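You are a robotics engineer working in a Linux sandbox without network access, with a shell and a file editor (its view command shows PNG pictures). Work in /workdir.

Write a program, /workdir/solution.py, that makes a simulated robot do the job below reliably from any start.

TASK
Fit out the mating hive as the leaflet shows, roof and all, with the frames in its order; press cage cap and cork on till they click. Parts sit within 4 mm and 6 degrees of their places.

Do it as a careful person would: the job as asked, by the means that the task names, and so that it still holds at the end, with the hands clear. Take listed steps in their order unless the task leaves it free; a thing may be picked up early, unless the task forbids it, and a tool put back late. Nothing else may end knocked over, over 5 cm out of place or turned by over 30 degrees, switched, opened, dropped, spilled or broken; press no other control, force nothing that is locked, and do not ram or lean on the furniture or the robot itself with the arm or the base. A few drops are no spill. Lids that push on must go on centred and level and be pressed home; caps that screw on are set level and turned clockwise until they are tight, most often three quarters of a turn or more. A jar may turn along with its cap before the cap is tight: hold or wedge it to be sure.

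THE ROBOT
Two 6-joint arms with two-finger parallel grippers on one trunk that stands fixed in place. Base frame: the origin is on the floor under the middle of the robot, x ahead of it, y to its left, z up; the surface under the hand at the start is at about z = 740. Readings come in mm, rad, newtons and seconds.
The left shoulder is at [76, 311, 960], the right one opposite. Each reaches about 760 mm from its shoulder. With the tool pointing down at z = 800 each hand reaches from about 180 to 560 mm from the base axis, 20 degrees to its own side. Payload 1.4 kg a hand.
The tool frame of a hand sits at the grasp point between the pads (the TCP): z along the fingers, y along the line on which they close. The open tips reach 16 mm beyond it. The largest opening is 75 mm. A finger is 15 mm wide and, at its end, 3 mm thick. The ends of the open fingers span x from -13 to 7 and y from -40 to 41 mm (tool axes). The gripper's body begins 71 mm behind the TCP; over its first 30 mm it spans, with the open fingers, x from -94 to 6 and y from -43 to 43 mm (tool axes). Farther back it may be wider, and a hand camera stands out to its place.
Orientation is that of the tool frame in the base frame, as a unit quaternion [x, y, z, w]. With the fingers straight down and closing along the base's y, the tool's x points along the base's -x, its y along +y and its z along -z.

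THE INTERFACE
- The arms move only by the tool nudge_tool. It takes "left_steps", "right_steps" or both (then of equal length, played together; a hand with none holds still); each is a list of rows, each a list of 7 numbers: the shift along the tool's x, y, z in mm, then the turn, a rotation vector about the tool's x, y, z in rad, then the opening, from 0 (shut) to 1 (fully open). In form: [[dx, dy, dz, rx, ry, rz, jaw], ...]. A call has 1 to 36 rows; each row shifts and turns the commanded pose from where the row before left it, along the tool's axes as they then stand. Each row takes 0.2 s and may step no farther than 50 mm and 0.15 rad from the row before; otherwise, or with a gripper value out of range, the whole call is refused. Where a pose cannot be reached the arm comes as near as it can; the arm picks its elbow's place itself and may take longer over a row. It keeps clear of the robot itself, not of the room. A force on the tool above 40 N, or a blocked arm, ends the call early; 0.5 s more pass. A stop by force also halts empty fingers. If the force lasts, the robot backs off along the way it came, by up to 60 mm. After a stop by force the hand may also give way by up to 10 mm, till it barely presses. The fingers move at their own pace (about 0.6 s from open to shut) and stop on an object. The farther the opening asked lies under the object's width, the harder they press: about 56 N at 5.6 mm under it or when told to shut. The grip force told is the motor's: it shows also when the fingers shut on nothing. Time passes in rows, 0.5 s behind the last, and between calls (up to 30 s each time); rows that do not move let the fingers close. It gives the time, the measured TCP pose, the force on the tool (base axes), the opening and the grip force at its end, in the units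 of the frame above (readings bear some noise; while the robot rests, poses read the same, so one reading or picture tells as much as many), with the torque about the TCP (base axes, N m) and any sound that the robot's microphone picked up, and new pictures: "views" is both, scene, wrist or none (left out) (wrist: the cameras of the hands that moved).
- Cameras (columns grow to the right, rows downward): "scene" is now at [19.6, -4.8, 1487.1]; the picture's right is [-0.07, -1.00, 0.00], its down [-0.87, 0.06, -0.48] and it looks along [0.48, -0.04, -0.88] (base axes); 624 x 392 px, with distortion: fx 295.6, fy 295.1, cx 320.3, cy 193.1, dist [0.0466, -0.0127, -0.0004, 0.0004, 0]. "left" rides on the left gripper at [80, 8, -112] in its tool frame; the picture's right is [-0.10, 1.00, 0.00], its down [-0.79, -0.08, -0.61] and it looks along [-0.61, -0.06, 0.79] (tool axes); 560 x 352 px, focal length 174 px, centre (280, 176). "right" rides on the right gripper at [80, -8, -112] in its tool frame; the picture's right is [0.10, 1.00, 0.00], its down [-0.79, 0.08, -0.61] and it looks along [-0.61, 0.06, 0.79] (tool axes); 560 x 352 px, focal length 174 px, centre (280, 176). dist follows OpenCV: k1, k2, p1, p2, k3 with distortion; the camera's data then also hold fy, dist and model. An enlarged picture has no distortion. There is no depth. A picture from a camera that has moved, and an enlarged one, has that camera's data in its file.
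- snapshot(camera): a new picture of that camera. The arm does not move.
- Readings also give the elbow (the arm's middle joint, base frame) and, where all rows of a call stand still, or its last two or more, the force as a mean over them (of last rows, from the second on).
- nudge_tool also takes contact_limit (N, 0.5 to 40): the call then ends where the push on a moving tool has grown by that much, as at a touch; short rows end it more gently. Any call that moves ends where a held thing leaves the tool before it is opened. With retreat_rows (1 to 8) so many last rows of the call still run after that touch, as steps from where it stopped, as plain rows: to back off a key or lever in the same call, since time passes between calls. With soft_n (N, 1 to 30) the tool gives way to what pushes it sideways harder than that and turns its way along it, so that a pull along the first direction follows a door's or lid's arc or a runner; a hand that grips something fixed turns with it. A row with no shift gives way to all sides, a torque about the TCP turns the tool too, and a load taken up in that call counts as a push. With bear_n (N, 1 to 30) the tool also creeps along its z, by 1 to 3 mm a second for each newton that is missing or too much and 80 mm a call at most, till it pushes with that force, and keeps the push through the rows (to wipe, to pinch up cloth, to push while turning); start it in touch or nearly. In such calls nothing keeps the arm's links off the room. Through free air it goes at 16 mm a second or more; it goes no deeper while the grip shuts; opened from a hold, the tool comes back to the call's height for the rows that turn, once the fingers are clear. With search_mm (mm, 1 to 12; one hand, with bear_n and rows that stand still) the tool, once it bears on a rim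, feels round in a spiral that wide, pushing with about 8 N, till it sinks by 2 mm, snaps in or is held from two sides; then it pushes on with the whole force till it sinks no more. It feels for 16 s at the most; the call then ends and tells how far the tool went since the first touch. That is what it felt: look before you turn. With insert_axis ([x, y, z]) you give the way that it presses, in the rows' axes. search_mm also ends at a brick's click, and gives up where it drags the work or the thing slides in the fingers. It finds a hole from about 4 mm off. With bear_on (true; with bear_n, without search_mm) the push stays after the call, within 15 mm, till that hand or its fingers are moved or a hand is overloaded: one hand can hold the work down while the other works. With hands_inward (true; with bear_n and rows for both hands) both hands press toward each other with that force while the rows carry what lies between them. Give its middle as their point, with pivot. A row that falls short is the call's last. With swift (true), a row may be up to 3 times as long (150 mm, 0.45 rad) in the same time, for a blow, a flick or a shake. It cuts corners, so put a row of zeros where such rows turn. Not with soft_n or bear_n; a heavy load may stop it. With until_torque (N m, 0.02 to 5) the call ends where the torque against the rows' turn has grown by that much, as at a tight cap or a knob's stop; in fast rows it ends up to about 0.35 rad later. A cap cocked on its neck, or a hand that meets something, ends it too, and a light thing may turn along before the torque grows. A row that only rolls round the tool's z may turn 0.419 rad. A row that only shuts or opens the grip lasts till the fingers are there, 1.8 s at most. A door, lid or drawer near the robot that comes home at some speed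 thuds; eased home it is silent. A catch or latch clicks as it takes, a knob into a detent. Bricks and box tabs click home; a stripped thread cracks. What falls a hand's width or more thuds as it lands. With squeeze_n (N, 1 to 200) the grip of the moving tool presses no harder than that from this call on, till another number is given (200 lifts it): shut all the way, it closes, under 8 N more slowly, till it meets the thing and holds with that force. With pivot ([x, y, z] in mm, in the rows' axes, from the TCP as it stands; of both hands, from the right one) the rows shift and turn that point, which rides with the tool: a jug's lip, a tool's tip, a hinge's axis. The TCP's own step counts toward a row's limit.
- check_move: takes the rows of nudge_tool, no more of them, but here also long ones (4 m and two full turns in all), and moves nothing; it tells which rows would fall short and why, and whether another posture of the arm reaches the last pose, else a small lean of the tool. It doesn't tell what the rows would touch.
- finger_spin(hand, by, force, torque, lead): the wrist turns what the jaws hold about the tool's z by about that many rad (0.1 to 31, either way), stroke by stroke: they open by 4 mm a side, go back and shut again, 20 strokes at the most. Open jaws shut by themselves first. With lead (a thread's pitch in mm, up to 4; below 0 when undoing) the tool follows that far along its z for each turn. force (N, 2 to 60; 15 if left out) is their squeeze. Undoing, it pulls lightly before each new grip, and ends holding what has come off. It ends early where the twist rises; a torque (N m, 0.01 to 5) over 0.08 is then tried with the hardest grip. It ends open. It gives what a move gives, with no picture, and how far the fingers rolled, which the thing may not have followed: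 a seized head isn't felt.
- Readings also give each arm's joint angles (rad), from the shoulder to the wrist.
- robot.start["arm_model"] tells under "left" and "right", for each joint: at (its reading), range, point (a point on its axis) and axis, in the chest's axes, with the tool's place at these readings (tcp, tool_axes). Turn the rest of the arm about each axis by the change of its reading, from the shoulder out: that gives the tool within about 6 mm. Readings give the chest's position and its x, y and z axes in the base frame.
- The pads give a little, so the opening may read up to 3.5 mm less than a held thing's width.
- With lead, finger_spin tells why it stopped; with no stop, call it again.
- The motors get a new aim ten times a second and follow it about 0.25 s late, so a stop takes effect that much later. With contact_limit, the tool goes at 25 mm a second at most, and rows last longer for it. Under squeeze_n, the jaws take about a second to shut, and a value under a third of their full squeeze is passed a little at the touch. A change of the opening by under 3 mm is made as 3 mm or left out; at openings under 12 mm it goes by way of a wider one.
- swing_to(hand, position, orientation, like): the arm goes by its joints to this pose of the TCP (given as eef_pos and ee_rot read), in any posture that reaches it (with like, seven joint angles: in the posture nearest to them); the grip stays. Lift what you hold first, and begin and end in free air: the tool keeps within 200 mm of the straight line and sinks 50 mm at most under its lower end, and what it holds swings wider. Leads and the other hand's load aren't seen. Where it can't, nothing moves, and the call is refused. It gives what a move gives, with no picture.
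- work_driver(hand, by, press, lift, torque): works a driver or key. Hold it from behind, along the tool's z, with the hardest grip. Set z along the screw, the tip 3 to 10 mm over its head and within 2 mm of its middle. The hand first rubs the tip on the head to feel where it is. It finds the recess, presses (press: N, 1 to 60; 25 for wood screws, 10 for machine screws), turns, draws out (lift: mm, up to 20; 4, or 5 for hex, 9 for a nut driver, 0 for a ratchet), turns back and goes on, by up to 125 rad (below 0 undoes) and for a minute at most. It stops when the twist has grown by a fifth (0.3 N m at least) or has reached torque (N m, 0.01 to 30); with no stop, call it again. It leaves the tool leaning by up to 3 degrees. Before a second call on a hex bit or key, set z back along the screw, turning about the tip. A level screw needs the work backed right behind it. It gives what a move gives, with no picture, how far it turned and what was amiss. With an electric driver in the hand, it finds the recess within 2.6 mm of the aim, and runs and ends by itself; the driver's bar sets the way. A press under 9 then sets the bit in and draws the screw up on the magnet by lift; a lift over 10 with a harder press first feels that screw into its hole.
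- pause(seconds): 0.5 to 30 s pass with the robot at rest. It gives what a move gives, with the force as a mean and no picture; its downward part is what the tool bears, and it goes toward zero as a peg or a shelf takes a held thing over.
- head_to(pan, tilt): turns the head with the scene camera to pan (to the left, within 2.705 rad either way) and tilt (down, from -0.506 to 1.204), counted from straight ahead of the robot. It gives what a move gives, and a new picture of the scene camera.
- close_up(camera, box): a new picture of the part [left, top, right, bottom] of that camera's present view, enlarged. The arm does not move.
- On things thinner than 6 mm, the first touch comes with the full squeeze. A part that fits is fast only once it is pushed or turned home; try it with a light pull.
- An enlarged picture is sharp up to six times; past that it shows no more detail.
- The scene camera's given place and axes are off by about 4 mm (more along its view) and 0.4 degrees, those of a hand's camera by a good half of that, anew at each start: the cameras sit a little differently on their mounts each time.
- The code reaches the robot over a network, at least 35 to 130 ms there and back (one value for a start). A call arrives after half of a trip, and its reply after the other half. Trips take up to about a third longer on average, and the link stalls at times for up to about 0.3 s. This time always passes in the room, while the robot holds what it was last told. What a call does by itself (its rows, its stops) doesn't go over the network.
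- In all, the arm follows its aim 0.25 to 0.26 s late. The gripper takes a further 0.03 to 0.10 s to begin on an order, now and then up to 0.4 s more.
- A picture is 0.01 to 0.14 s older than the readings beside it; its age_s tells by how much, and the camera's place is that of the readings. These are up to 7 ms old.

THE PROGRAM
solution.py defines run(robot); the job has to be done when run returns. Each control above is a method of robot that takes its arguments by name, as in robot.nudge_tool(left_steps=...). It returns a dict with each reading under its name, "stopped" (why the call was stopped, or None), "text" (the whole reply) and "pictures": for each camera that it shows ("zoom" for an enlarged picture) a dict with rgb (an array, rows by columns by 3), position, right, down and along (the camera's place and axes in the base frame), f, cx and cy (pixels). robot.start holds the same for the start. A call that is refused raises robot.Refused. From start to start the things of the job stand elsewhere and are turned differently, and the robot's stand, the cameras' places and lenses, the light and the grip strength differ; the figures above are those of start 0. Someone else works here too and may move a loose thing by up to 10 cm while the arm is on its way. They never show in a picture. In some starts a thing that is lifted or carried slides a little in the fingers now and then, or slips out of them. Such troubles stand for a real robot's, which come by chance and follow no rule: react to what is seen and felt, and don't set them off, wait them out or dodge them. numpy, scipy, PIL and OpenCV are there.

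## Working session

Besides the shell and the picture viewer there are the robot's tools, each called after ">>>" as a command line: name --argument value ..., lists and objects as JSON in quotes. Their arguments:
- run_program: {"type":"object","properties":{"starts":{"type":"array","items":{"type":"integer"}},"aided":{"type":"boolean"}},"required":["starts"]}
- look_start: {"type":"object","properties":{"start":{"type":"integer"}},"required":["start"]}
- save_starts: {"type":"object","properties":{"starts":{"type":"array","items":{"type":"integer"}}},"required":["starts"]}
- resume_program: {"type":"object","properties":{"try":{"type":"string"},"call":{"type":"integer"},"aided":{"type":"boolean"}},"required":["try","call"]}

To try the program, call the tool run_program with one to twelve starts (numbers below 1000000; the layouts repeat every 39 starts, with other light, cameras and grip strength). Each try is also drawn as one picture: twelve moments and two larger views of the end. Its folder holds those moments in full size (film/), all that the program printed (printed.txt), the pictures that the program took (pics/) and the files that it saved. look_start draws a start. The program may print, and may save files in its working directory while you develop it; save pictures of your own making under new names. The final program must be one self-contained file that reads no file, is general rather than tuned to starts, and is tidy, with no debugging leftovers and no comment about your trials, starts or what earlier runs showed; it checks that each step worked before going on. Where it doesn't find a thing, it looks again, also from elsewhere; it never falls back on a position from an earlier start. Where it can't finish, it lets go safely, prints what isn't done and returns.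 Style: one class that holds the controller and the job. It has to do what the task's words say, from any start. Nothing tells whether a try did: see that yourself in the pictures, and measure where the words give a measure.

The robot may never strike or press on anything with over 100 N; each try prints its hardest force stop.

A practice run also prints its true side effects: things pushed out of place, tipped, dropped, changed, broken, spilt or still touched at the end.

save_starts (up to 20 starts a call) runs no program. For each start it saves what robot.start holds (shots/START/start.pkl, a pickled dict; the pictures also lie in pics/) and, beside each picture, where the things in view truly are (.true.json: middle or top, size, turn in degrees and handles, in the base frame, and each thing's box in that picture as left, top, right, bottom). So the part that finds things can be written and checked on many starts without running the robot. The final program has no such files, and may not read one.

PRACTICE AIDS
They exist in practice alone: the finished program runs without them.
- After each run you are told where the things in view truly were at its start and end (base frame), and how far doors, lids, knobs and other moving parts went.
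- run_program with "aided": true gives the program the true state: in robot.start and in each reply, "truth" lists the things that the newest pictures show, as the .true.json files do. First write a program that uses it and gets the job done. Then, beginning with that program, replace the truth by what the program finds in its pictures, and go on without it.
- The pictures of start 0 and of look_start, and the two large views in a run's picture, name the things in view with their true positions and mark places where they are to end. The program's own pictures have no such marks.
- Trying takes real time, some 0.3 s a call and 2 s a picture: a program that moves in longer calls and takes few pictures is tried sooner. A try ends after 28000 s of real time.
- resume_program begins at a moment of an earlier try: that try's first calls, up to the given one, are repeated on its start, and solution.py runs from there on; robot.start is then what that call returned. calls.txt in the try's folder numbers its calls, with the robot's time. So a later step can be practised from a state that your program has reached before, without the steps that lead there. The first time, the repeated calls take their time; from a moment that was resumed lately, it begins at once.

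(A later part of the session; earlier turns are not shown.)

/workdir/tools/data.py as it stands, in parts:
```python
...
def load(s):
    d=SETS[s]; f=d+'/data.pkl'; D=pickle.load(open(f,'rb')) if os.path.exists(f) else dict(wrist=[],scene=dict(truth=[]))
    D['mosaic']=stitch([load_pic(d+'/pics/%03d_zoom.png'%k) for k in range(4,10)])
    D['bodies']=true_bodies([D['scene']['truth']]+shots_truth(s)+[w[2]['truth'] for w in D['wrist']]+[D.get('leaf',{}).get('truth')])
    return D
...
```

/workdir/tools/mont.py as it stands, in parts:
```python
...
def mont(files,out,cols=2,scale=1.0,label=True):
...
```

>>> run_program --starts '[250,251,252,253,254,255,256,257,258,259,260,261]' --aided false

```text
start 250: the program ran to its end; ended at 1758 s after 770 calls; force stops 0; side effects: none; picture: runs/043_start250/film.png
truly, at the start (base frame, mm): hive box middle [568.0, -132.0, 807.0], turned -93.0 degrees; landing board middle [761.0, 62.0, 753.0], turned 104.0 degrees; mouse guard middle [651.0, 102.0, 745.0], turned -51.0 degrees; foundation frame middle [516.0, 203.0, 797.0], turned -89.0 degrees; brood frame middle [517.0, 123.0, 797.0], turned -89.0 degrees; brood frame middle [515.0, 243.0, 797.0], turned -89.0 degrees; honey frame middle [517.0, 163.0, 797.0], turned -89.0 degrees; frame feeder middle [518.0, 68.0, 797.0], turned -89.0 degrees; feeder float middle [421.0, -74.0, 782.0], turned -20.0 degrees; crown board middle [477.0, -472.0, 755.0], turned -94.0 degrees; queen cage middle [733.0, -81.0, 776.0], turned -25.0 degrees; hive roof middle [686.0, -485.0, 773.0], turned -85.0 degrees; cage cap middle [497.0, -314.0, 746.0], turned -39.0 degrees; feed cork middle [437.0, -300.0, 752.0], turned -146.0 degrees; frame rack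 middle [517.0, 153.0, 787.0], turned -89.0 degrees
truly, at the end (base frame, mm): hive box middle [501.0, -151.0, 807.0], turned -121.0 degrees; landing board middle [760.0, -8.0, 753.0], turned 103.0 degrees; mouse guard middle [620.0, -555.0, 745.0], turned -92.0 degrees; foundation frame middle [514.0, 202.0, 797.0], turned -90.0 degrees; brood frame middle [514.0, 122.0, 797.0], turned -90.0 degrees; brood frame middle [515.0, 242.0, 797.0], turned -90.0 degrees; honey frame middle [514.0, 162.0, 797.0], turned -90.0 degrees; frame feeder middle [514.0, 67.0, 797.0], turned -90.0 degrees; feeder float middle [465.0, 360.0, 782.0], turned 1.0 degrees; crown board middle [496.0, -656.0, 755.0], turned -58.0 degrees; queen cage middle [733.0, -81.0, 776.0], turned -25.0 degrees; hive roof middle [741.0, -474.0, 773.0], turned -70.0 degrees; cage cap middle [553.0, -518.0, 746.0], turned -30.0 degrees; feed cork middle [474.0, -476.0, 752.0], turned -150.0 degrees
Trouble: no hand can bring the landing board to its place.
Trouble: no hand can bring the landing board to its place.
Trouble: no hand can bring the landing board to its place.
Trouble: no hand can bring the landing board to its place.
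Trouble: no hand can bring the landing board to its place.
Trouble: no hand can bring the landing board to its place.
Trouble: no hand can bring the landing board to its place.
Trouble: no hand can bring the landing board to its place.
Not fitted: landing board, guard, foundation frame, brood frame, second brood frame, honey frame, feeder, float, crown board, cage, cork, cap, roof.

start 251: the program ran to its end; ended at 1380 s after 981 calls; force stops 0; side effects: none; picture: runs/043_start251/film.png
truly, at the start (base frame, mm): hive box middle [464.0, -40.0, 807.0], turned 95.0 degrees; landing board middle [658.0, 148.0, 753.0], turned 169.0 degrees; mouse guard middle [470.0, 436.0, 745.0], turned -144.0 degrees; foundation frame middle [427.0, 290.0, 797.0], turned -83.0 degrees; brood frame middle [437.0, 210.0, 797.0], turned -83.0 degrees; brood frame middle [422.0, 329.0, 797.0], turned -83.0 degrees; honey frame middle [432.0, 250.0, 797.0], turned -83.0 degrees; frame feeder middle [656.0, -5.0, 787.0], turned 164.0 degrees; feeder float middle [301.0, 140.0, 782.0], turned 176.0 degrees; crown board middle [380.0, -377.0, 755.0], turned -92.0 degrees; queen cage middle [556.0, 146.0, 776.0], turned 174.0 degrees; hive roof middle [609.0, -350.0, 773.0], turned -95.0 degrees; cage cap middle [348.0, -208.0, 746.0], turned 179.0 degrees; feed cork middle [325.0, -2.0, 752.0], turned -144.0 degrees; frame rack middle [433.0, 240.0, 787.0], turned -83.0 degrees; parts block middle [600.0, 310.0, 752.0], turned -90.0 degrees
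truly, at the end (base frame, mm): hive box middle [455.0, -60.0, 807.0], turned -132.0 degrees; landing board middle [398.0, -10.0, 759.0], turned -132.0 degrees; mouse guard middle [388.0, -1.0, 794.0], turned -132.0 degrees; brood frame middle [465.0, -57.0, 824.0], turned -132.0 degrees; frame feeder middle [408.0, -119.0, 824.0], turned 48.0 degrees; crown board middle [456.0, -65.0, 890.0], turned -132.0 degrees; queen cage middle [448.0, -19.0, 861.0], turned -132.0 degrees; hive roof middle [457.0, -63.0, 900.0], turned 48.0 degrees; feed cork middle [435.0, -145.0, 885.0], turned -20.0 degrees
The hive is fitted out.

start 252: the program ran to its end; ended at 1391 s after 1013 calls; force stops 0; side effects: none; picture: runs/043_start252/film.png
truly, at the start (base frame, mm): hive box middle [588.0, -62.0, 807.0], turned -95.0 degrees; landing board middle [634.0, 175.0, 753.0], turned 55.0 degrees; mouse guard middle [730.0, 394.0, 745.0], turned -97.0 degrees; foundation frame middle [453.0, 297.0, 797.0], turned -93.0 degrees; brood frame middle [448.0, 217.0, 797.0], turned -93.0 degrees; brood frame middle [456.0, 337.0, 797.0], turned -93.0 degrees; honey frame middle [451.0, 257.0, 797.0], turned -93.0 degrees; frame feeder middle [445.0, 162.0, 797.0], turned -93.0 degrees; feeder float middle [439.0, -129.0, 782.0], turned -165.0 degrees; crown board middle [390.0, -391.0, 755.0], turned -80.0 degrees; queen cage middle [329.0, 378.0, 776.0], turned -154.0 degrees; hive roof middle [618.0, -367.0, 773.0], turned -89.0 degrees; cage cap middle [344.0, 66.0, 746.0], turned 42.0 degrees; feed cork middle [389.0, -19.0, 752.0], turned -6.0 degrees; frame rack middle [450.0, 247.0, 787.0], turned -93.0 degrees; parts block middle [600.0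, 310.0, 752.0], turned -90.0 degrees
truly, at the end (base frame, mm): hive box middle [400.0, 24.0, 807.0], turned -1.0 degrees; landing board middle [399.0, -52.0, 759.0], turned -1.0 degrees; mouse guard middle [398.0, -66.0, 794.0], turned -1.0 degrees; crown board middle [400.0, 29.0, 890.0], turned -2.0 degrees; queen cage middle [371.0, -9.0, 861.0], turned 179.0 degrees; hive roof middle [401.0, 30.0, 900.0], turned -2.0 degrees; cage cap middle [371.0, -9.0, 896.0], turned 104.0 degrees; feed cork middle [475.0, 65.0, 885.0], turned 69.0 degrees
Trouble: the right arm doesn't reach.
The hive is fitted out.

start 253: the program ran to its end; ended at 1427 s after 965 calls; force stops 1, the hardest at 40 N; side effects: none; picture: runs/043_start253/film.png
truly, at the start (base frame, mm): hive box middle [508.0, 60.0, 807.0], turned 166.0 degrees; landing board middle [660.0, 238.0, 753.0], turned -12.0 degrees; mouse guard middle [495.0, 257.0, 745.0], turned -76.0 degrees; foundation frame middle [320.0, 430.0, 797.0], turned -86.0 degrees; brood frame middle [325.0, 350.0, 797.0], turned -86.0 degrees; brood frame middle [317.0, 470.0, 797.0], turned -86.0 degrees; honey frame middle [323.0, 390.0, 797.0], turned -86.0 degrees; frame feeder middle [329.0, 295.0, 797.0], turned -86.0 degrees; feeder float middle [276.0, 116.0, 782.0], turned 45.0 degrees; crown board middle [308.0, -360.0, 755.0], turned -88.0 degrees; queen cage middle [447.0, 399.0, 776.0], turned -45.0 degrees; hive roof middle [520.0, -292.0, 773.0], turned -100.0 degrees; cage cap middle [317.0, -124.0, 746.0], turned -89.0 degrees; feed cork middle [330.0, -53.0, 752.0], turned -128.0 degrees; frame rack middle [323.0, 380.0, 787.0], turned -86.0 degrees; parts block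 middle [550.0, 410.0, 752.0], turned -90.0 degrees
truly, at the end (base frame, mm): hive box middle [344.0, 132.0, 807.0], turned -4.0 degrees; landing board middle [338.0, 57.0, 759.0], turned -4.0 degrees; mouse guard middle [338.0, 43.0, 794.0], turned -4.0 degrees; hive roof middle [344.0, 137.0, 900.0], turned 176.0 degrees; frame rack middle [323.0, 380.0, 787.0], turned -86.0 degrees
Trouble: the left arm was stopped in row 2 (left hand): the force on the tool passed its limit at 40 N (the readings are from after the stop); the commanded pose is now the measured one.
Trouble: the left arm was stopped in row 7 (left hand): the held thing left the tool; the commanded pose is now the measured one.
The hive is fitted out.

start 254: the program ran to its end; ended at 1333 s after 968 calls; force stops 0; side effects: none; picture: runs/043_start254/film.png
truly, at the start (base frame, mm): hive box middle [436.0, 50.0, 807.0], turned -90.0 degrees; landing board middle [545.0, 288.0, 753.0], turned -9.0 degrees; mouse guard middle [428.0, 572.0, 745.0], turned 158.0 degrees; foundation frame middle [366.0, 400.0, 797.0], turned -88.0 degrees; brood frame middle [369.0, 320.0, 797.0], turned -88.0 degrees; brood frame middle [364.0, 440.0, 797.0], turned -88.0 degrees; honey frame middle [367.0, 360.0, 797.0], turned -88.0 degrees; frame feeder middle [370.0, 265.0, 797.0], turned -88.0 degrees; feeder float middle [295.0, 87.0, 782.0], turned -1.0 degrees; crown board middle [325.0, -298.0, 755.0], turned -91.0 degrees; queen cage middle [530.0, 500.0, 776.0], turned 41.0 degrees; hive roof middle [546.0, -264.0, 773.0], turned -99.0 degrees; cage cap middle [363.0, -111.0, 746.0], turned -8.0 degrees; feed cork middle [258.0, 177.0, 752.0], turned -6.0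 degrees; frame rack middle [367.0, 350.0, 787.0], turned -88.0 degrees; parts block middle [550.0, 410.0, 752.0], turned -90.0 degrees
truly, at the end (base frame, mm): hive box middle [360.0, 1.0, 807.0], turned 174.0 degrees; landing board middle [369.0, 76.0, 759.0], turned 174.0 degrees; mouse guard middle [370.0, 90.0, 794.0], turned 174.0 degrees; hive roof middle [361.0, -3.0, 900.0], turned 174.0 degrees; frame rack middle [367.0, 350.0, 787.0], turned -88.0 degrees
The hive is fitted out.

start 255: the program ran to its end; ended at 1933 s after 1196 calls; force stops 0; side effects: none; picture: runs/043_start255/film.png
truly, at the start (base frame, mm): hive box middle [608.0, -37.0, 807.0], turned 166.0 degrees; landing board middle [696.0, 138.0, 753.0], turned 2.0 degrees; mouse guard middle [667.0, 252.0, 745.0], turned -83.0 degrees; foundation frame middle [434.0, 305.0, 797.0], turned -93.0 degrees; brood frame middle [429.0, 225.0, 797.0], turned -93.0 degrees; brood frame middle [436.0, 345.0, 797.0], turned -93.0 degrees; honey frame middle [432.0, 265.0, 797.0], turned -93.0 degrees; frame feeder middle [457.0, 489.0, 787.0], turned -103.0 degrees; feeder float middle [408.0, 26.0, 782.0], turned 7.0 degrees; crown board middle [425.0, -360.0, 755.0], turned -94.0 degrees; queen cage middle [580.0, 506.0, 776.0], turned 63.0 degrees; hive roof middle [640.0, -336.0, 773.0], turned -95.0 degrees; cage cap middle [416.0, -203.0, 746.0], turned -55.0 degrees; feed cork middle [418.0, -129.0, 752.0], turned -18.0 degrees; frame rack middle [431.0, 255.0, 787.0], turned -93.0 degrees
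truly, at the end (base frame, mm): hive box middle [458.0, -43.0, 807.0], turned -133.0 degrees; landing board middle [402.0, 10.0, 759.0], turned -133.0 degrees; mouse guard middle [392.0, 18.0, 794.0], turned -133.0 degrees; brood frame middle [469.0, -40.0, 824.0], turned -133.0 degrees; frame feeder middle [410.0, -100.0, 824.0], turned -133.0 degrees; crown board middle [460.0, -46.0, 890.0], turned -133.0 degrees; queen cage middle [452.0, 1.0, 861.0], turned 47.0 degrees; hive roof middle [461.0, -45.0, 900.0], turned 47.0 degrees; feed cork middle [437.0, -126.0, 885.0], turned 45.0 degrees
The hive is fitted out.

start 256: the program ran to its end; ended at 1461 s after 1046 calls; force stops 0; side effects: none; picture: runs/043_start256/film.png
truly, at the start (base frame, mm): hive box middle [489.0, -10.0, 807.0], turned -86.0 degrees; landing board middle [578.0, 219.0, 753.0], turned -44.0 degrees; mouse guard middle [665.0, 462.0, 745.0], turned 43.0 degrees; foundation frame middle [408.0, 384.0, 797.0], turned -83.0 degrees; brood frame middle [417.0, 305.0, 797.0], turned -83.0 degrees; brood frame middle [403.0, 424.0, 797.0], turned -83.0 degrees; honey frame middle [413.0, 344.0, 797.0], turned -83.0 degrees; frame feeder middle [424.0, 250.0, 797.0], turned -83.0 degrees; feeder float middle [323.0, -14.0, 782.0], turned 91.0 degrees; crown board middle [380.0, -372.0, 755.0], turned -92.0 degrees; queen cage middle [415.0, 502.0, 776.0], turned -86.0 degrees; hive roof middle [594.0, -324.0, 773.0], turned -93.0 degrees; cage cap middle [380.0, -207.0, 746.0], turned -179.0 degrees; frame rack middle [414.0, 334.0, 787.0], turned -83.0 degrees; parts block middle [600.0, 360.0, 752.0], turned -90.0 degrees
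truly, at the end (base frame, mm): hive box middle [387.0, 41.0, 807.0], turned 0.0 degrees; landing board middle [386.0, -35.0, 759.0], turned 0.0 degrees; mouse guard middle [387.0, -49.0, 794.0], turned 0.0 degrees; frame feeder middle [460.0, 46.0, 824.0], turned -180.0 degrees; feeder float middle [462.0, 47.0, 823.0], turned 0.0 degrees; crown board middle [386.0, 45.0, 890.0], turned 0.0 degrees; queen cage middle [360.0, 6.0, 861.0], turned 180.0 degrees; hive roof middle [387.0, 46.0, 900.0], turned 0.0 degrees; feed cork middle [460.0, 82.0, 885.0], turned 47.0 degrees; frame rack middle [414.0, 334.0, 787.0], turned -83.0 degrees
The hive is fitted out.

start 257: the program ran to its end; ended at 1391 s after 1062 calls; force stops 0; side effects: none; picture: runs/043_start257/film.png
truly, at the start (base frame, mm): hive box middle [463.0, 30.0, 807.0], turned -15.0 degrees; landing board middle [473.0, 256.0, 753.0], turned 86.0 degrees; mouse guard middle [688.0, 463.0, 745.0], turned 157.0 degrees; foundation frame middle [326.0, 417.0, 797.0], turned -99.0 degrees; brood frame middle [314.0, 338.0, 797.0], turned -99.0 degrees; brood frame middle [332.0, 457.0, 797.0], turned -99.0 degrees; honey frame middle [320.0, 377.0, 797.0], turned -99.0 degrees; frame feeder middle [306.0, 283.0, 797.0], turned -99.0 degrees; feeder float middle [263.0, 84.0, 782.0], turned 39.0 degrees; crown board middle [259.0, -369.0, 755.0], turned -90.0 degrees; queen cage middle [595.0, 373.0, 776.0], turned -131.0 degrees; hive roof middle [559.0, -309.0, 773.0], turned 173.0 degrees; cage cap middle [299.0, -26.0, 746.0], turned -15.0 degrees; feed cork middle [348.0, -190.0, 752.0], turned -27.0 degrees; frame rack middle [318.0, 368.0, 787.0], turned -99.0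 degrees; parts block middle [500.0, 410.0, 752.0], turned -90.0 degrees
truly, at the end (base frame, mm): hive box middle [366.0, 51.0, 807.0], turned 9.0 degrees; landing board middle [377.0, -24.0, 759.0], turned 9.0 degrees; mouse guard middle [380.0, -38.0, 794.0], turned 9.0 degrees; crown board middle [365.0, 55.0, 890.0], turned 8.0 degrees; queen cage middle [345.0, 13.0, 861.0], turned -171.0 degrees; hive roof middle [366.0, 56.0, 900.0], turned -171.0 degrees; cage cap middle [345.0, 13.0, 896.0], turned 63.0 degrees; feed cork middle [433.0, 104.0, 885.0], turned -58.0 degrees; frame rack middle [318.0, 368.0, 787.0], turned -99.0 degrees
Trouble: the feeder doesn't go in.
Trouble: the cap isn't between the fingers.
The hive is fitted out.

start 258: the program ran to its end; ended at 1220 s after 873 calls; force stops 0; side effects: none; picture: runs/043_start258/film.png
truly, at the start (base frame, mm): hive box middle [443.0, -44.0, 807.0], turned -98.0 degrees; landing board middle [581.0, 183.0, 753.0], turned -131.0 degrees; mouse guard middle [391.0, 479.0, 745.0], turned 175.0 degrees; foundation frame middle [378.0, 298.0, 797.0], turned -94.0 degrees; brood frame middle [374.0, 218.0, 797.0], turned -94.0 degrees; brood frame middle [381.0, 338.0, 797.0], turned -94.0 degrees; honey frame middle [376.0, 258.0, 797.0], turned -94.0 degrees; frame feeder middle [370.0, 163.0, 797.0], turned -94.0 degrees; feeder float middle [600.0, -37.0, 782.0], turned 15.0 degrees; crown board middle [356.0, -385.0, 755.0], turned 87.0 degrees; queen cage middle [728.0, 283.0, 776.0], turned -160.0 degrees; hive roof middle [566.0, -340.0, 773.0], turned -98.0 degrees; cage cap middle [305.0, 54.0, 746.0], turned 166.0 degrees; feed cork middle [277.0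, -159.0, 752.0], turned -91.0 degrees; frame rack middle [375.0, 248.0, 787.0], turned -94.0 degrees; parts block middle [550.0, 310.0, 752.0], turned -90.0 degrees
truly, at the end (base frame, mm): hive box middle [359.0, 16.0, 807.0], turned -3.0 degrees; landing board middle [357.0, -59.0, 759.0], turned -3.0 degrees; mouse guard middle [356.0, -73.0, 794.0], turned -3.0 degrees; crown board middle [360.0, 20.0, 890.0], turned -2.0 degrees; queen cage middle [331.0, -17.0, 861.0], turned 179.0 degrees; hive roof middle [360.0, 22.0, 900.0], turned 178.0 degrees; cage cap middle [331.0, -17.0, 896.0], turned -121.0 degrees; feed cork middle [435.0, 55.0, 885.0], turned -123.0 degrees; frame rack middle [375.0, 248.0, 787.0], turned -94.0 degrees
Trouble: the right arm doesn't reach.
The hive is fitted out.

start 259: the program ran to its end; ended at 1122 s after 886 calls; force stops 0; side effects: none; picture: runs/043_start259/film.png
truly, at the start (base frame, mm): hive box middle [490.0, -87.0, 807.0], turned 171.0 degrees; landing board middle [549.0, 201.0, 753.0], turned 177.0 degrees; mouse guard middle [378.0, 441.0, 745.0], turned -103.0 degrees; foundation frame middle [370.0, 300.0, 797.0], turned -90.0 degrees; brood frame middle [370.0, 220.0, 797.0], turned -90.0 degrees; brood frame middle [370.0, 340.0, 797.0], turned -90.0 degrees; honey frame middle [370.0, 260.0, 797.0], turned -90.0 degrees; frame feeder middle [447.0, 67.0, 787.0], turned 94.0 degrees; feeder float middle [321.0, 55.0, 782.0], turned 1.0 degrees; crown board middle [342.0, -368.0, 755.0], turned -87.0 degrees; queen cage middle [618.0, 98.0, 776.0], turned -110.0 degrees; hive roof middle [547.0, -353.0, 773.0], turned -86.0 degrees; cage cap middle [319.0, -34.0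, 746.0], turned -22.0 degrees; feed cork middle [286.0, -157.0, 752.0], turned 70.0 degrees; frame rack middle [370.0, 250.0, 787.0], turned -90.0 degrees; parts block middle [550.0, 310.0, 752.0], turned -90.0 degrees
truly, at the end (base frame, mm): hive box middle [466.0, -57.0, 807.0], turned -130.0 degrees; landing board middle [408.0, -9.0, 759.0], turned -130.0 degrees; mouse guard middle [398.0, 0.0, 794.0], turned -130.0 degrees; brood frame middle [477.0, -53.0, 824.0], turned -130.0 degrees; frame feeder middle [422.0, -117.0, 824.0], turned 50.0 degrees; crown board middle [469.0, -61.0, 890.0], turned -130.0 degrees; queen cage middle [457.0, -14.0, 861.0], turned -130.0 degrees; hive roof middle [468.0, -60.0, 900.0], turned 50.0 degrees
Trouble: the roof is gone.
The hive is fitted out.

start 260: the program ran to its end; ended at 1418 s after 1002 calls; force stops 0; side effects: none; picture: runs/043_start260/film.png
truly, at the start (base frame, mm): hive box middle [450.0, -59.0, 807.0], turned -94.0 degrees; landing board middle [631.0, -66.0, 753.0], turned -120.0 degrees; mouse guard middle [627.0, 197.0, 745.0], turned -2.0 degrees; foundation frame middle [361.0, 291.0, 797.0], turned -84.0 degrees; brood frame middle [370.0, 211.0, 797.0], turned -84.0 degrees; brood frame middle [357.0, 331.0, 797.0], turned -84.0 degrees; honey frame middle [366.0, 251.0, 797.0], turned -84.0 degrees; frame feeder middle [376.0, 157.0, 797.0], turned -84.0 degrees; feeder float middle [301.0, -95.0, 782.0], turned -6.0 degrees; crown board middle [321.0, -422.0, 755.0], turned -90.0 degrees; queen cage middle [689.0, 303.0, 776.0], turned -175.0 degrees; hive roof middle [544.0, -338.0, 773.0], turned -91.0 degrees; cage cap middle [331.0, -251.0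, 746.0], turned 153.0 degrees; feed cork middle [590.0, 51.0, 752.0], turned 52.0 degrees; frame rack middle [367.0, 241.0, 787.0], turned -84.0 degrees; parts block middle [550.0, 310.0, 752.0], turned -90.0 degrees
truly, at the end (base frame, mm): hive box middle [351.0, 27.0, 807.0], turned 1.0 degrees; landing board middle [353.0, -48.0, 759.0], turned 1.0 degrees; mouse guard middle [353.0, -62.0, 794.0], turned 1.0 degrees; frame feeder middle [424.0, 33.0, 824.0], turned -178.0 degrees; feeder float middle [422.0, 33.0, 823.0], turned -178.0 degrees; crown board middle [350.0, 34.0, 890.0], turned 2.0 degrees; queen cage middle [324.0, -4.0, 861.0], turned -178.0 degrees; hive roof middle [349.0, 33.0, 900.0], turned 1.0 degrees; feed cork middle [423.0, 74.0, 885.0], turned 24.0 degrees
Trouble: the box isn't where it was.
The hive is fitted out.

start 261: the program ran to its end; ended at 2684 s after 1473 calls; force stops 0; side effects: none; picture: runs/043_start261/film.png
truly, at the start (base frame, mm): hive box middle [627.0, 30.0, 807.0], turned -174.0 degrees; landing board middle [706.0, 215.0, 753.0], turned -5.0 degrees; mouse guard middle [639.0, 472.0, 745.0], turned 91.0 degrees; foundation frame middle [420.0, 350.0, 797.0], turned -91.0 degrees; brood frame middle [419.0, 270.0, 797.0], turned -91.0 degrees; brood frame middle [421.0, 390.0, 797.0], turned -91.0 degrees; honey frame middle [420.0, 310.0, 797.0], turned -91.0 degrees; frame feeder middle [418.0, 215.0, 797.0], turned -91.0 degrees; feeder float middle [407.0, 80.0, 782.0], turned -29.0 degrees; crown board middle [466.0, -389.0, 755.0], turned -86.0 degrees; queen cage middle [554.0, 220.0, 776.0], turned 162.0 degrees; hive roof middle [667.0, -228.0, 773.0],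 turned -90.0 degrees; cage cap middle [442.0, -40.0, 746.0], turned 79.0 degrees; feed cork middle [363.0, -210.0, 752.0], turned 78.0 degrees; frame rack middle [420.0, 300.0, 787.0], turned -91.0 degrees
truly, at the end (base frame, mm): hive box middle [467.0, -53.0, 807.0], turned -125.0 degrees; landing board middle [405.0, -9.0, 759.0], turned -125.0 degrees; mouse guard middle [394.0, -1.0, 794.0], turned -125.0 degrees; crown board middle [471.0, -55.0, 890.0], turned -125.0 degrees; queen cage middle [455.0, -10.0, 861.0], turned 54.0 degrees; hive roof middle [472.0, -55.0, 900.0], turned 55.0 degrees; cage cap middle [455.0, -10.0, 896.0], turned -44.0 degrees; feed cork middle [459.0, -137.0, 885.0], turned 86.0 degrees; frame rack middle [420.0, 300.0, 787.0], turned -91.0 degrees
Trouble: the brood frame doesn't go in.
Trouble: the brood frame is gone.
Trouble: nothing is seen of the brood frame.
The hive is fitted out.
```

```bash
cd /workdir && cmp solution.py dev/solution_v16_clean.py && ls runs/043_start251 runs/043_start251/film && cat runs/043_start251/printed.txt | head && ls runs/043_start251/pics | wc -l
```

```text
runs/043_start251:
calls.txt
film
film.png
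pics
printed.txt
solution.py

runs/043_start251/film:
00_0s.png
01_57s.png
02_120s.png
03_207s.png
04_263s.png
05_334s.png
06_428s.png
07_528s.png
08_657s.png
09_932s.png
10_1151s.png
11_1380s.png
The hive is fitted out.
528
```

View /workdir/runs/043_start250/film.png

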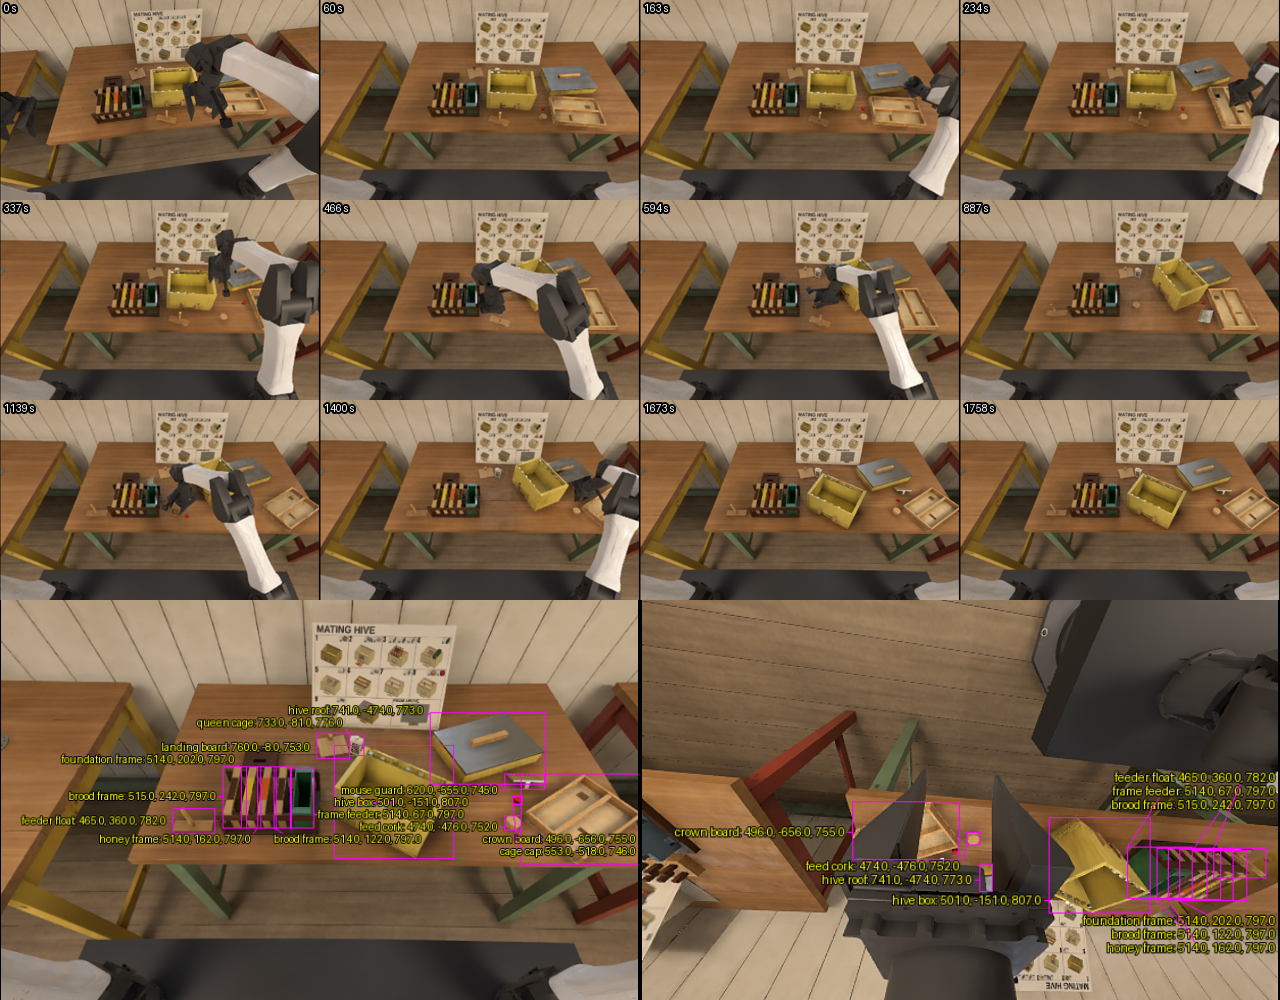

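```bash
cd /workdir && cat > tools/endchk.py <<'EOF'
"endchk.py file : true end positions (pasted lines 'start: ...') in the box's axes"
import re,sys,numpy as np
for line in open(sys.argv[1]):
    if ':' not in line: continue
    s,rest=line.split(':',1); T=[(n.strip(),np.array(eval(p)),float(a)) for n,p,a in re.findall(r'([a-z ]+) middle (\[[^\]]*\]), turned (-?[\d.]+)',rest)]
    _,c,a=T[0]; r=np.radians(a); R=np.array([[np.cos(r),-np.sin(r),0],[np.sin(r),np.cos(r),0],[0,0,1]]); out=[]
    for n,p,b in T[1:]:
        if 'rack' in n: continue
        l=(p-c)@R+[0,-4.5,0]; out.append('%s(%.0f %.0f z%.0f t%+.0f)'%(n.split()[-1] if 'frame' not in n and 'board' not in n else n.split()[0 if 'feeder' not in n else 1],l[0],l[1],p[2],(b-a+90)%180-90))
    print(s,' '.join(out))
EOF
cat > /tmp/end043.txt <<'EOF'
251: hive box middle [455.0, -60.0, 807.0], turned -132.0 degrees; landing board middle [398.0, -10.0, 759.0], turned -132.0 degrees; mouse guard middle [388.0, -1.0, 794.0], turned -132.0 degrees; brood frame middle [465.0, -57.0, 824.0], turned -132.0 degrees; frame feeder middle [408.0, -119.0, 824.0], turned 48.0 degrees; crown board middle [456.0, -65.0, 890.0], turned -132.0 degrees; queen cage middle [448.0, -19.0, 861.0], turned -132.0 degrees; hive roof middle [457.0, -63.0, 900.0], turned 48.0 degrees; feed cork middle [435.0, -145.0, 885.0], turned -20.0 degrees
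252: hive box middle [400.0, 24.0, 807.0], turned -1.0 degrees; landing board middle [399.0, -52.0, 759.0], turned -1.0 degrees; mouse guard middle [398.0, -66.0, 794.0], turned -1.0 degrees; crown board middle [400.0, 29.0, 890.0], turned -2.0 degrees; queen cage middle [371.0, -9.0, 861.0], turned 179.0 degrees; hive roof middle [401.0, 30.0, 900.0], turned -2.0 degrees; cage cap middle [371.0, -9.0, 896.0], turned 104.0 degrees; feed cork middle [475.0, 65.0, 885.0], turned 69.0 degrees
253: hive box middle [344.0, 132.0, 807.0], turned -4.0 degrees; landing board middle [338.0, 57.0, 759.0], turned -4.0 degrees; mouse guard middle [338.0, 43.0, 794.0], turned -4.0 degrees; hive roof middle [344.0, 137.0, 900.0], turned 176.0 degrees
254: hive box middle [360.0, 1.0, 807.0], turned 174.0 degrees; landing board middle [369.0, 76.0, 759.0], turned 174.0 degrees; mouse guard middle [370.0, 90.0, 794.0], turned 174.0 degrees; hive roof middle [361.0, -3.0, 900.0], turned 174.0 degrees
255: hive box middle [458.0, -43.0, 807.0], turned -133.0 degrees; landing board middle [402.0, 10.0, 759.0], turned -133.0 degrees; mouse guard middle [392.0, 18.0, 794.0], turned -133.0 degrees; brood frame middle [469.0, -40.0, 824.0], turned -133.0 degrees; frame feeder middle [410.0, -100.0, 824.0], turned -133.0 degrees; crown board middle [460.0, -46.0, 890.0], turned -133.0 degrees; queen cage middle [452.0, 1.0, 861.0], turned 47.0 degrees; hive roof middle [461.0, -45.0, 900.0], turned 47.0 degrees; feed cork middle [437.0, -126.0, 885.0], turned 45.0 degrees
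256: hive box middle [387.0, 41.0, 807.0], turned 0.0 degrees; landing board middle [386.0, -35.0, 759.0], turned 0.0 degrees; mouse guard middle [387.0, -49.0, 794.0], turned 0.0 degrees; frame feeder middle [460.0, 46.0, 824.0], turned -180.0 degrees; feeder float middle [462.0, 47.0, 823.0], turned 0.0 degrees; crown board middle [386.0, 45.0, 890.0], turned 0.0 degrees; queen cage middle [360.0, 6.0, 861.0], turned 180.0 degrees; hive roof middle [387.0, 46.0, 900.0], turned 0.0 degrees; feed cork middle [460.0, 82.0, 885.0], turned 47.0 degrees
257: hive box middle [366.0, 51.0, 807.0], turned 9.0 degrees; landing board middle [377.0, -24.0, 759.0], turned 9.0 degrees; mouse guard middle [380.0, -38.0, 794.0], turned 9.0 degrees; crown board middle [365.0, 55.0, 890.0], turned 8.0 degrees; queen cage middle [345.0, 13.0, 861.0], turned -171.0 degrees; hive roof middle [366.0, 56.0, 900.0], turned -171.0 degrees; cage cap middle [345.0, 13.0, 896.0], turned 63.0 degrees; feed cork middle [433.0, 104.0, 885.0], turned -58.0 degrees
258: hive box middle [359.0, 16.0, 807.0], turned -3.0 degrees; landing board middle [357.0, -59.0, 759.0], turned -3.0 degrees; mouse guard middle [356.0, -73.0, 794.0], turned -3.0 degrees; crown board middle [360.0, 20.0, 890.0], turned -2.0 degrees; queen cage middle [331.0, -17.0, 861.0], turned 179.0 degrees; hive roof middle [360.0, 22.0, 900.0], turned 178.0 degrees; cage cap middle [331.0, -17.0, 896.0], turned -121.0 degrees; feed cork middle [435.0, 55.0, 885.0], turned -123.0 degrees
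259: hive box middle [466.0, -57.0, 807.0], turned -130.0 degrees; landing board middle [408.0, -9.0, 759.0], turned -130.0 degrees; mouse guard middle [398.0, 0.0, 794.0], turned -130.0 degrees; brood frame middle [477.0, -53.0, 824.0], turned -130.0 degrees; frame feeder middle [422.0, -117.0, 824.0], turned 50.0 degrees; crown board middle [469.0, -61.0, 890.0], turned -130.0 degrees; queen cage middle [457.0, -14.0, 861.0], turned -130.0 degrees; hive roof middle [468.0, -60.0, 900.0], turned 50.0 degrees
260: hive box middle [351.0, 27.0, 807.0], turned 1.0 degrees; landing board middle [353.0, -48.0, 759.0], turned 1.0 degrees; mouse guard middle [353.0, -62.0, 794.0], turned 1.0 degrees; frame feeder middle [424.0, 33.0, 824.0], turned -178.0 degrees; feeder float middle [422.0, 33.0, 823.0], turned -178.0 degrees; crown board middle [350.0, 34.0, 890.0], turned 2.0 degrees; queen cage middle [324.0, -4.0, 861.0], turned -178.0 degrees; hive roof middle [349.0, 33.0, 900.0], turned 1.0 degrees; feed cork middle [423.0, 74.0, 885.0], turned 24.0 degrees
261: hive box middle [467.0, -53.0, 807.0], turned -125.0 degrees; landing board middle [405.0, -9.0, 759.0], turned -125.0 degrees; mouse guard middle [394.0, -1.0, 794.0], turned -125.0 degrees; crown board middle [471.0, -55.0, 890.0], turned -125.0 degrees; queen cage middle [455.0, -10.0, 861.0], turned 54.0 degrees; hive roof middle [472.0, -55.0, 900.0], turned 55.0 degrees; cage cap middle [455.0, -10.0, 896.0], turned -44.0 degrees; feed cork middle [459.0, -137.0, 885.0], turned 86.0 degrees
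EOF
python3 tools/endchk.py /tmp/end043.txt; grep -n "CAGE_SLOT\s*[,=]\|CORK_HOLE\s*[,=]" src/30_shapes.py | head -3; head -12 runs/043_start253/calls.txt | cut -c1-250; grep -c . runs/043_start253/calls.txt; grep -n -i "heard\|click" runs/043_start253/calls.txt | head; ls runs/043_start253/pics | tail -8; cat tools/mont.py
```

```text
251 landing(1 -80 z759 t+0) guard(1 -94 z794 t+0) brood(-9 1 z824 t+0) feeder(75 0 z824 t+0) crown(3 -0 z890 t+0) cage(-26 -37 z861 t+0) roof(1 -1 z900 t+0) cork(77 38 z885 t-68)
252 landing(0 -81 z759 t+0) guard(-0 -95 z794 t+0) crown(-0 0 z890 t-1) cage(-28 -38 z861 t+0) roof(1 2 z900 t-1) cap(-28 -38 z896 t-75) cork(74 38 z885 t+70)
253 landing(-1 -80 z759 t+0) guard(0 -94 z794 t+0) roof(-0 0 z900 t+0)
254 landing(-1 -80 z759 t+0) guard(-1 -94 z794 t+0) roof(-1 -1 z900 t+0)
255 landing(-1 -82 z759 t+0) guard(0 -94 z794 t+0) brood(-10 1 z824 t+0) feeder(74 -1 z824 t+0) crown(1 -1 z890 t+0) cage(-28 -39 z861 t+0) roof(-1 -1 z900 t+0) cork(75 37 z885 t-2)
256 landing(-1 -80 z759 t+0) guard(0 -94 z794 t+0) feeder(73 0 z824 t+0) float(75 2 z823 t+0) crown(-1 -0 z890 t+0) cage(-27 -40 z861 t+0) roof(0 0 z900 t+0) cork(73 36 z885 t+47)
257 landing(-1 -80 z759 t+0) guard(-0 -95 z794 t+0) crown(-0 -0 z890 t-1) cage(-27 -39 z861 t+0) roof(1 0 z900 t+0) cap(-27 -39 z896 t+54) cork(74 37 z885 t-67)
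258 landing(2 -80 z759 t+0) guard(2 -94 z794 t+0) crown(1 -0 z890 t+1) cage(-26 -39 z861 t+2) roof(1 2 z900 t+1) cap(-26 -39 z896 t+62) cork(74 38 z885 t+60)
259 landing(1 -80 z759 t+0) guard(0 -93 z794 t+0) brood(-10 1 z824 t+0) feeder(74 0 z824 t+0) crown(1 0 z890 t+0) cage(-27 -39 z861 t+0) roof(1 -1 z900 t+0)
260 landing(1 -80 z759 t+0) guard(0 -94 z794 t+0) feeder(73 0 z824 t+1) float(71 0 z823 t+1) crown(-1 3 z890 t+1) cage(-28 -35 z861 t+1) roof(-2 2 z900 t+0) cork(73 41 z885 t+23)
261 landing(-0 -81 z759 t+0) guard(-1 -94 z794 t+0) crown(-1 -0 z890 t+0) cage(-28 -39 z861 t-1) roof(-1 1 z900 t+0) cap(-28 -39 z896 t+81) cork(73 37 z885 t+31)
68:CAGE_SLOT, CORK_HOLE, PLY = (-27.8, -38.0), (74.0, 38.2), 6.0
1 4.2 s nudge_tool
2 7.7 s nudge_tool
3 8.8 s head_to
4 8.9 s close_up
5 9.1 s close_up
6 9.2 s close_up
7 9.3 s close_up
8 9.4 s close_up
9 9.5 s close_up
10 38.8 s nudge_tool
11 38.9 s snapshot
12 39.3 s snapshot
965
992_zoom.json
992_zoom.png
993_zoom.json
993_zoom.png
996_zoom.json
996_zoom.png
997_zoom.json
997_zoom.png
import sys,cv2,numpy as np
def mont(files,out,cols=2,scale=1.0,label=True):
    ims=[cv2.imread(f) if isinstance(f,str) else f for f in files]
    if scale!=1: ims=[cv2.resize(i,None,fx=scale,fy=scale,interpolation=cv2.INTER_CUBIC if scale>1 else cv2.INTER_AREA) for i in ims]
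    h=max(i.shape[0] for i in ims);w=max(i.shape[1] for i in ims)
    rows=(len(ims)+cols-1)//cols
    M=np.zeros((rows*h,cols*w,3),np.uint8)
    for k,i in enumerate(ims):
        y,x=(k//cols)*h,(k%cols)*w
        M[y:y+i.shape[0],x:x+i.shape[1]]=i
        if label and isinstance(files[k],str):
            p=files[k].split('/')
            cv2.putText(M,(p[1].split('_')[-1] if len(p)>2 else '')+' '+p[-1][:-4],(x+3,y+12),0,0.42,(0,255,255),1)
    cv2.imwrite(out,M)
if __name__=='__main__':
    mont(sys.argv[4:],sys.argv[1],int(sys.argv[2]),float(sys.argv[3]))
```

```bash
cd /workdir && cat > tools/hid.py <<'EOF'
"hid.py run start... : head pictures of the filled box and of the crown board before the roof"
import sys,glob,os,json,cv2,numpy as np
from mont import mont
def pics(run):
    F=sorted(glob.glob(f'/workdir/runs/{run}/pics/*.png'),key=lambda f:int(os.path.basename(f).split('_')[0]))
    return [(int(os.path.basename(f).split('_')[0]),f,json.load(open(f[:-4]+'.json'))) for f in F if os.path.exists(f[:-4]+'.json')]
if __name__=='__main__':
    for s in sys.argv[2:]:
        P=pics(f'{sys.argv[1]}_start{s}'); head=[n for n,f,j in P if j['position'][2]>1400 and 'zoom' in f]
        groups=[]
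        for n in head:
            if groups and n==groups[-1][-1]+1: groups[-1].append(n)
            else: groups.append([n])
        print(s,[(g[0],len(g)) for g in groups if len(g)>1],[g[0] for g in groups[-22:]])
EOF
cd tools; cat ../runs/043_start253/pics/997_zoom.json; echo; python3 hid.py 043 251 252 253 254 255 256 257 258 259 260 261; cat ../runs/043_start253/calls.txt | tail -5
```

```text
{"position": [27.6, -0.0, 1495.5], "right": [-0.0007, -1.0, 0.0], "down": [-0.8127, 0.0005, -0.5827], "along": [0.5827, -0.0004, -0.8127], "f": 770.5, "cx": 491.1, "cy": 64.4, "age_s": 0.041}
251 [(5, 6), (755, 5), (1026, 2)] [839, 844, 858, 874, 877, 882, 896, 914, 917, 921, 928, 936, 956, 958, 975, 984, 992, 996, 1006, 1013, 1024, 1026]
252 [(4, 6), (762, 5), (978, 7), (1060, 2)] [841, 845, 856, 875, 878, 882, 896, 915, 918, 923, 930, 943, 945, 978, 1004, 1009, 1016, 1026, 1033, 1044, 1058, 1060]
253 [(5, 6), (117, 6), (679, 5), (949, 6), (1011, 2)] [813, 816, 820, 827, 830, 843, 861, 865, 869, 876, 883, 897, 899, 949, 959, 976, 980, 989, 993, 997, 1009, 1011]
254 [(5, 6), (677, 5)] [861, 875, 878, 882, 896, 903, 908, 913, 915, 931, 935, 939, 949, 953, 967, 974, 981, 998, 1000, 1005, 1007, 1011]
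255 [(5, 6), (964, 5), (1247, 2)] [1055, 1067, 1085, 1088, 1095, 1100, 1106, 1127, 1146, 1149, 1153, 1157, 1171, 1173, 1196, 1205, 1212, 1220, 1227, 1234, 1245, 1247]
256 [(5, 6), (809, 5), (1094, 2)] [892, 898, 926, 936, 952, 955, 959, 966, 973, 991, 1010, 1013, 1017, 1023, 1038, 1040, 1062, 1067, 1072, 1080, 1092, 1094]
257 [(5, 6), (654, 6), (841, 5), (1000, 7), (1107, 2)] [901, 904, 908, 911, 922, 945, 949, 954, 981, 1000, 1024, 1027, 1031, 1045, 1047, 1064, 1069, 1074, 1081, 1094, 1105, 1107]
258 [(5, 6), (630, 2), (633, 3), (778, 7), (922, 2)] [725, 728, 740, 756, 759, 778, 801, 804, 808, 812, 828, 845, 848, 852, 866, 869, 891, 896, 899, 907, 919, 922]
259 [(5, 6), (628, 5), (872, 7), (936, 2)] [758, 762, 774, 781, 784, 803, 821, 824, 828, 838, 843, 857, 859, 864, 872, 895, 901, 911, 915, 922, 934, 936]
260 [(5, 6), (301, 6), (770, 5)] [874, 878, 883, 890, 907, 924, 927, 931, 934, 947, 950, 966, 971, 976, 985, 991, 996, 1008, 1011, 1015, 1017, 1043]
261 [(5, 6), (546, 6), (608, 6), (1264, 5), (1528, 2)] [1362, 1380, 1383, 1387, 1394, 1406, 1420, 1436, 1439, 1443, 1448, 1453, 1467, 1469, 1486, 1491, 1498, 1501, 1509, 1514, 1526, 1528]
961 1420.7 s close_up
962 1420.8 s close_up
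963 1425.9 s nudge_tool
964 1426.0 s close_up
965 1427.0 s close_up
```

```bash
cd /workdir/tools && cat > hid2.py <<'EOF'
from hid import *
ims=[]
for s in sys.argv[3:]:
    P=pics(f'{sys.argv[1]}_start{s}'); F={n:f for n,f,j in P}; head=[n for n,f,j in P if j['position'][2]>1400 and 'zoom' in f]
    lone=[n for n in head if n-1 not in F and n+1 not in F]
    five=[n for n in head if all(n+k in head for k in range(5)) and n+5 not in head and n-1 not in head] or [n for n in head if n+1 in head and n+3 in head and n+5 in head and n+2 not in head and n-1 not in head]
    lone=[n for n in lone if n>five[-1]]; print(s,five,lone)
    for n in (five[-1]+1,[n for n in lone if n<max(F)-12][-1]):
        i=cv2.imread(F[n]); cv2.putText(i,f'{s} #{n}',(5,22),0,0.7,(0,255,255),2); ims.append(i)
mont(ims,sys.argv[2],2)
EOF
python3 hid2.py 043 ../view/h1.png 251 252 253 254; python3 hid2.py 043 ../view/h2.png 255 256 257 258; python3 hid2.py 043 ../view/h3.png 259 260 261
```

```text
251 [755] [805, 958]
252 [762] [817, 945]
253 [679] [735, 899, 959]
254 [677] [725, 878, 915, 1000, 1007]
255 [964] [1024, 1173]
256 [809] [852, 1040]
257 [841] [885, 1047]
258 [630] [672, 869]
259 [628] [667, 859]
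260 [770] [820, 950, 1011, 1017]
261 [1264] [1308, 1469]
```

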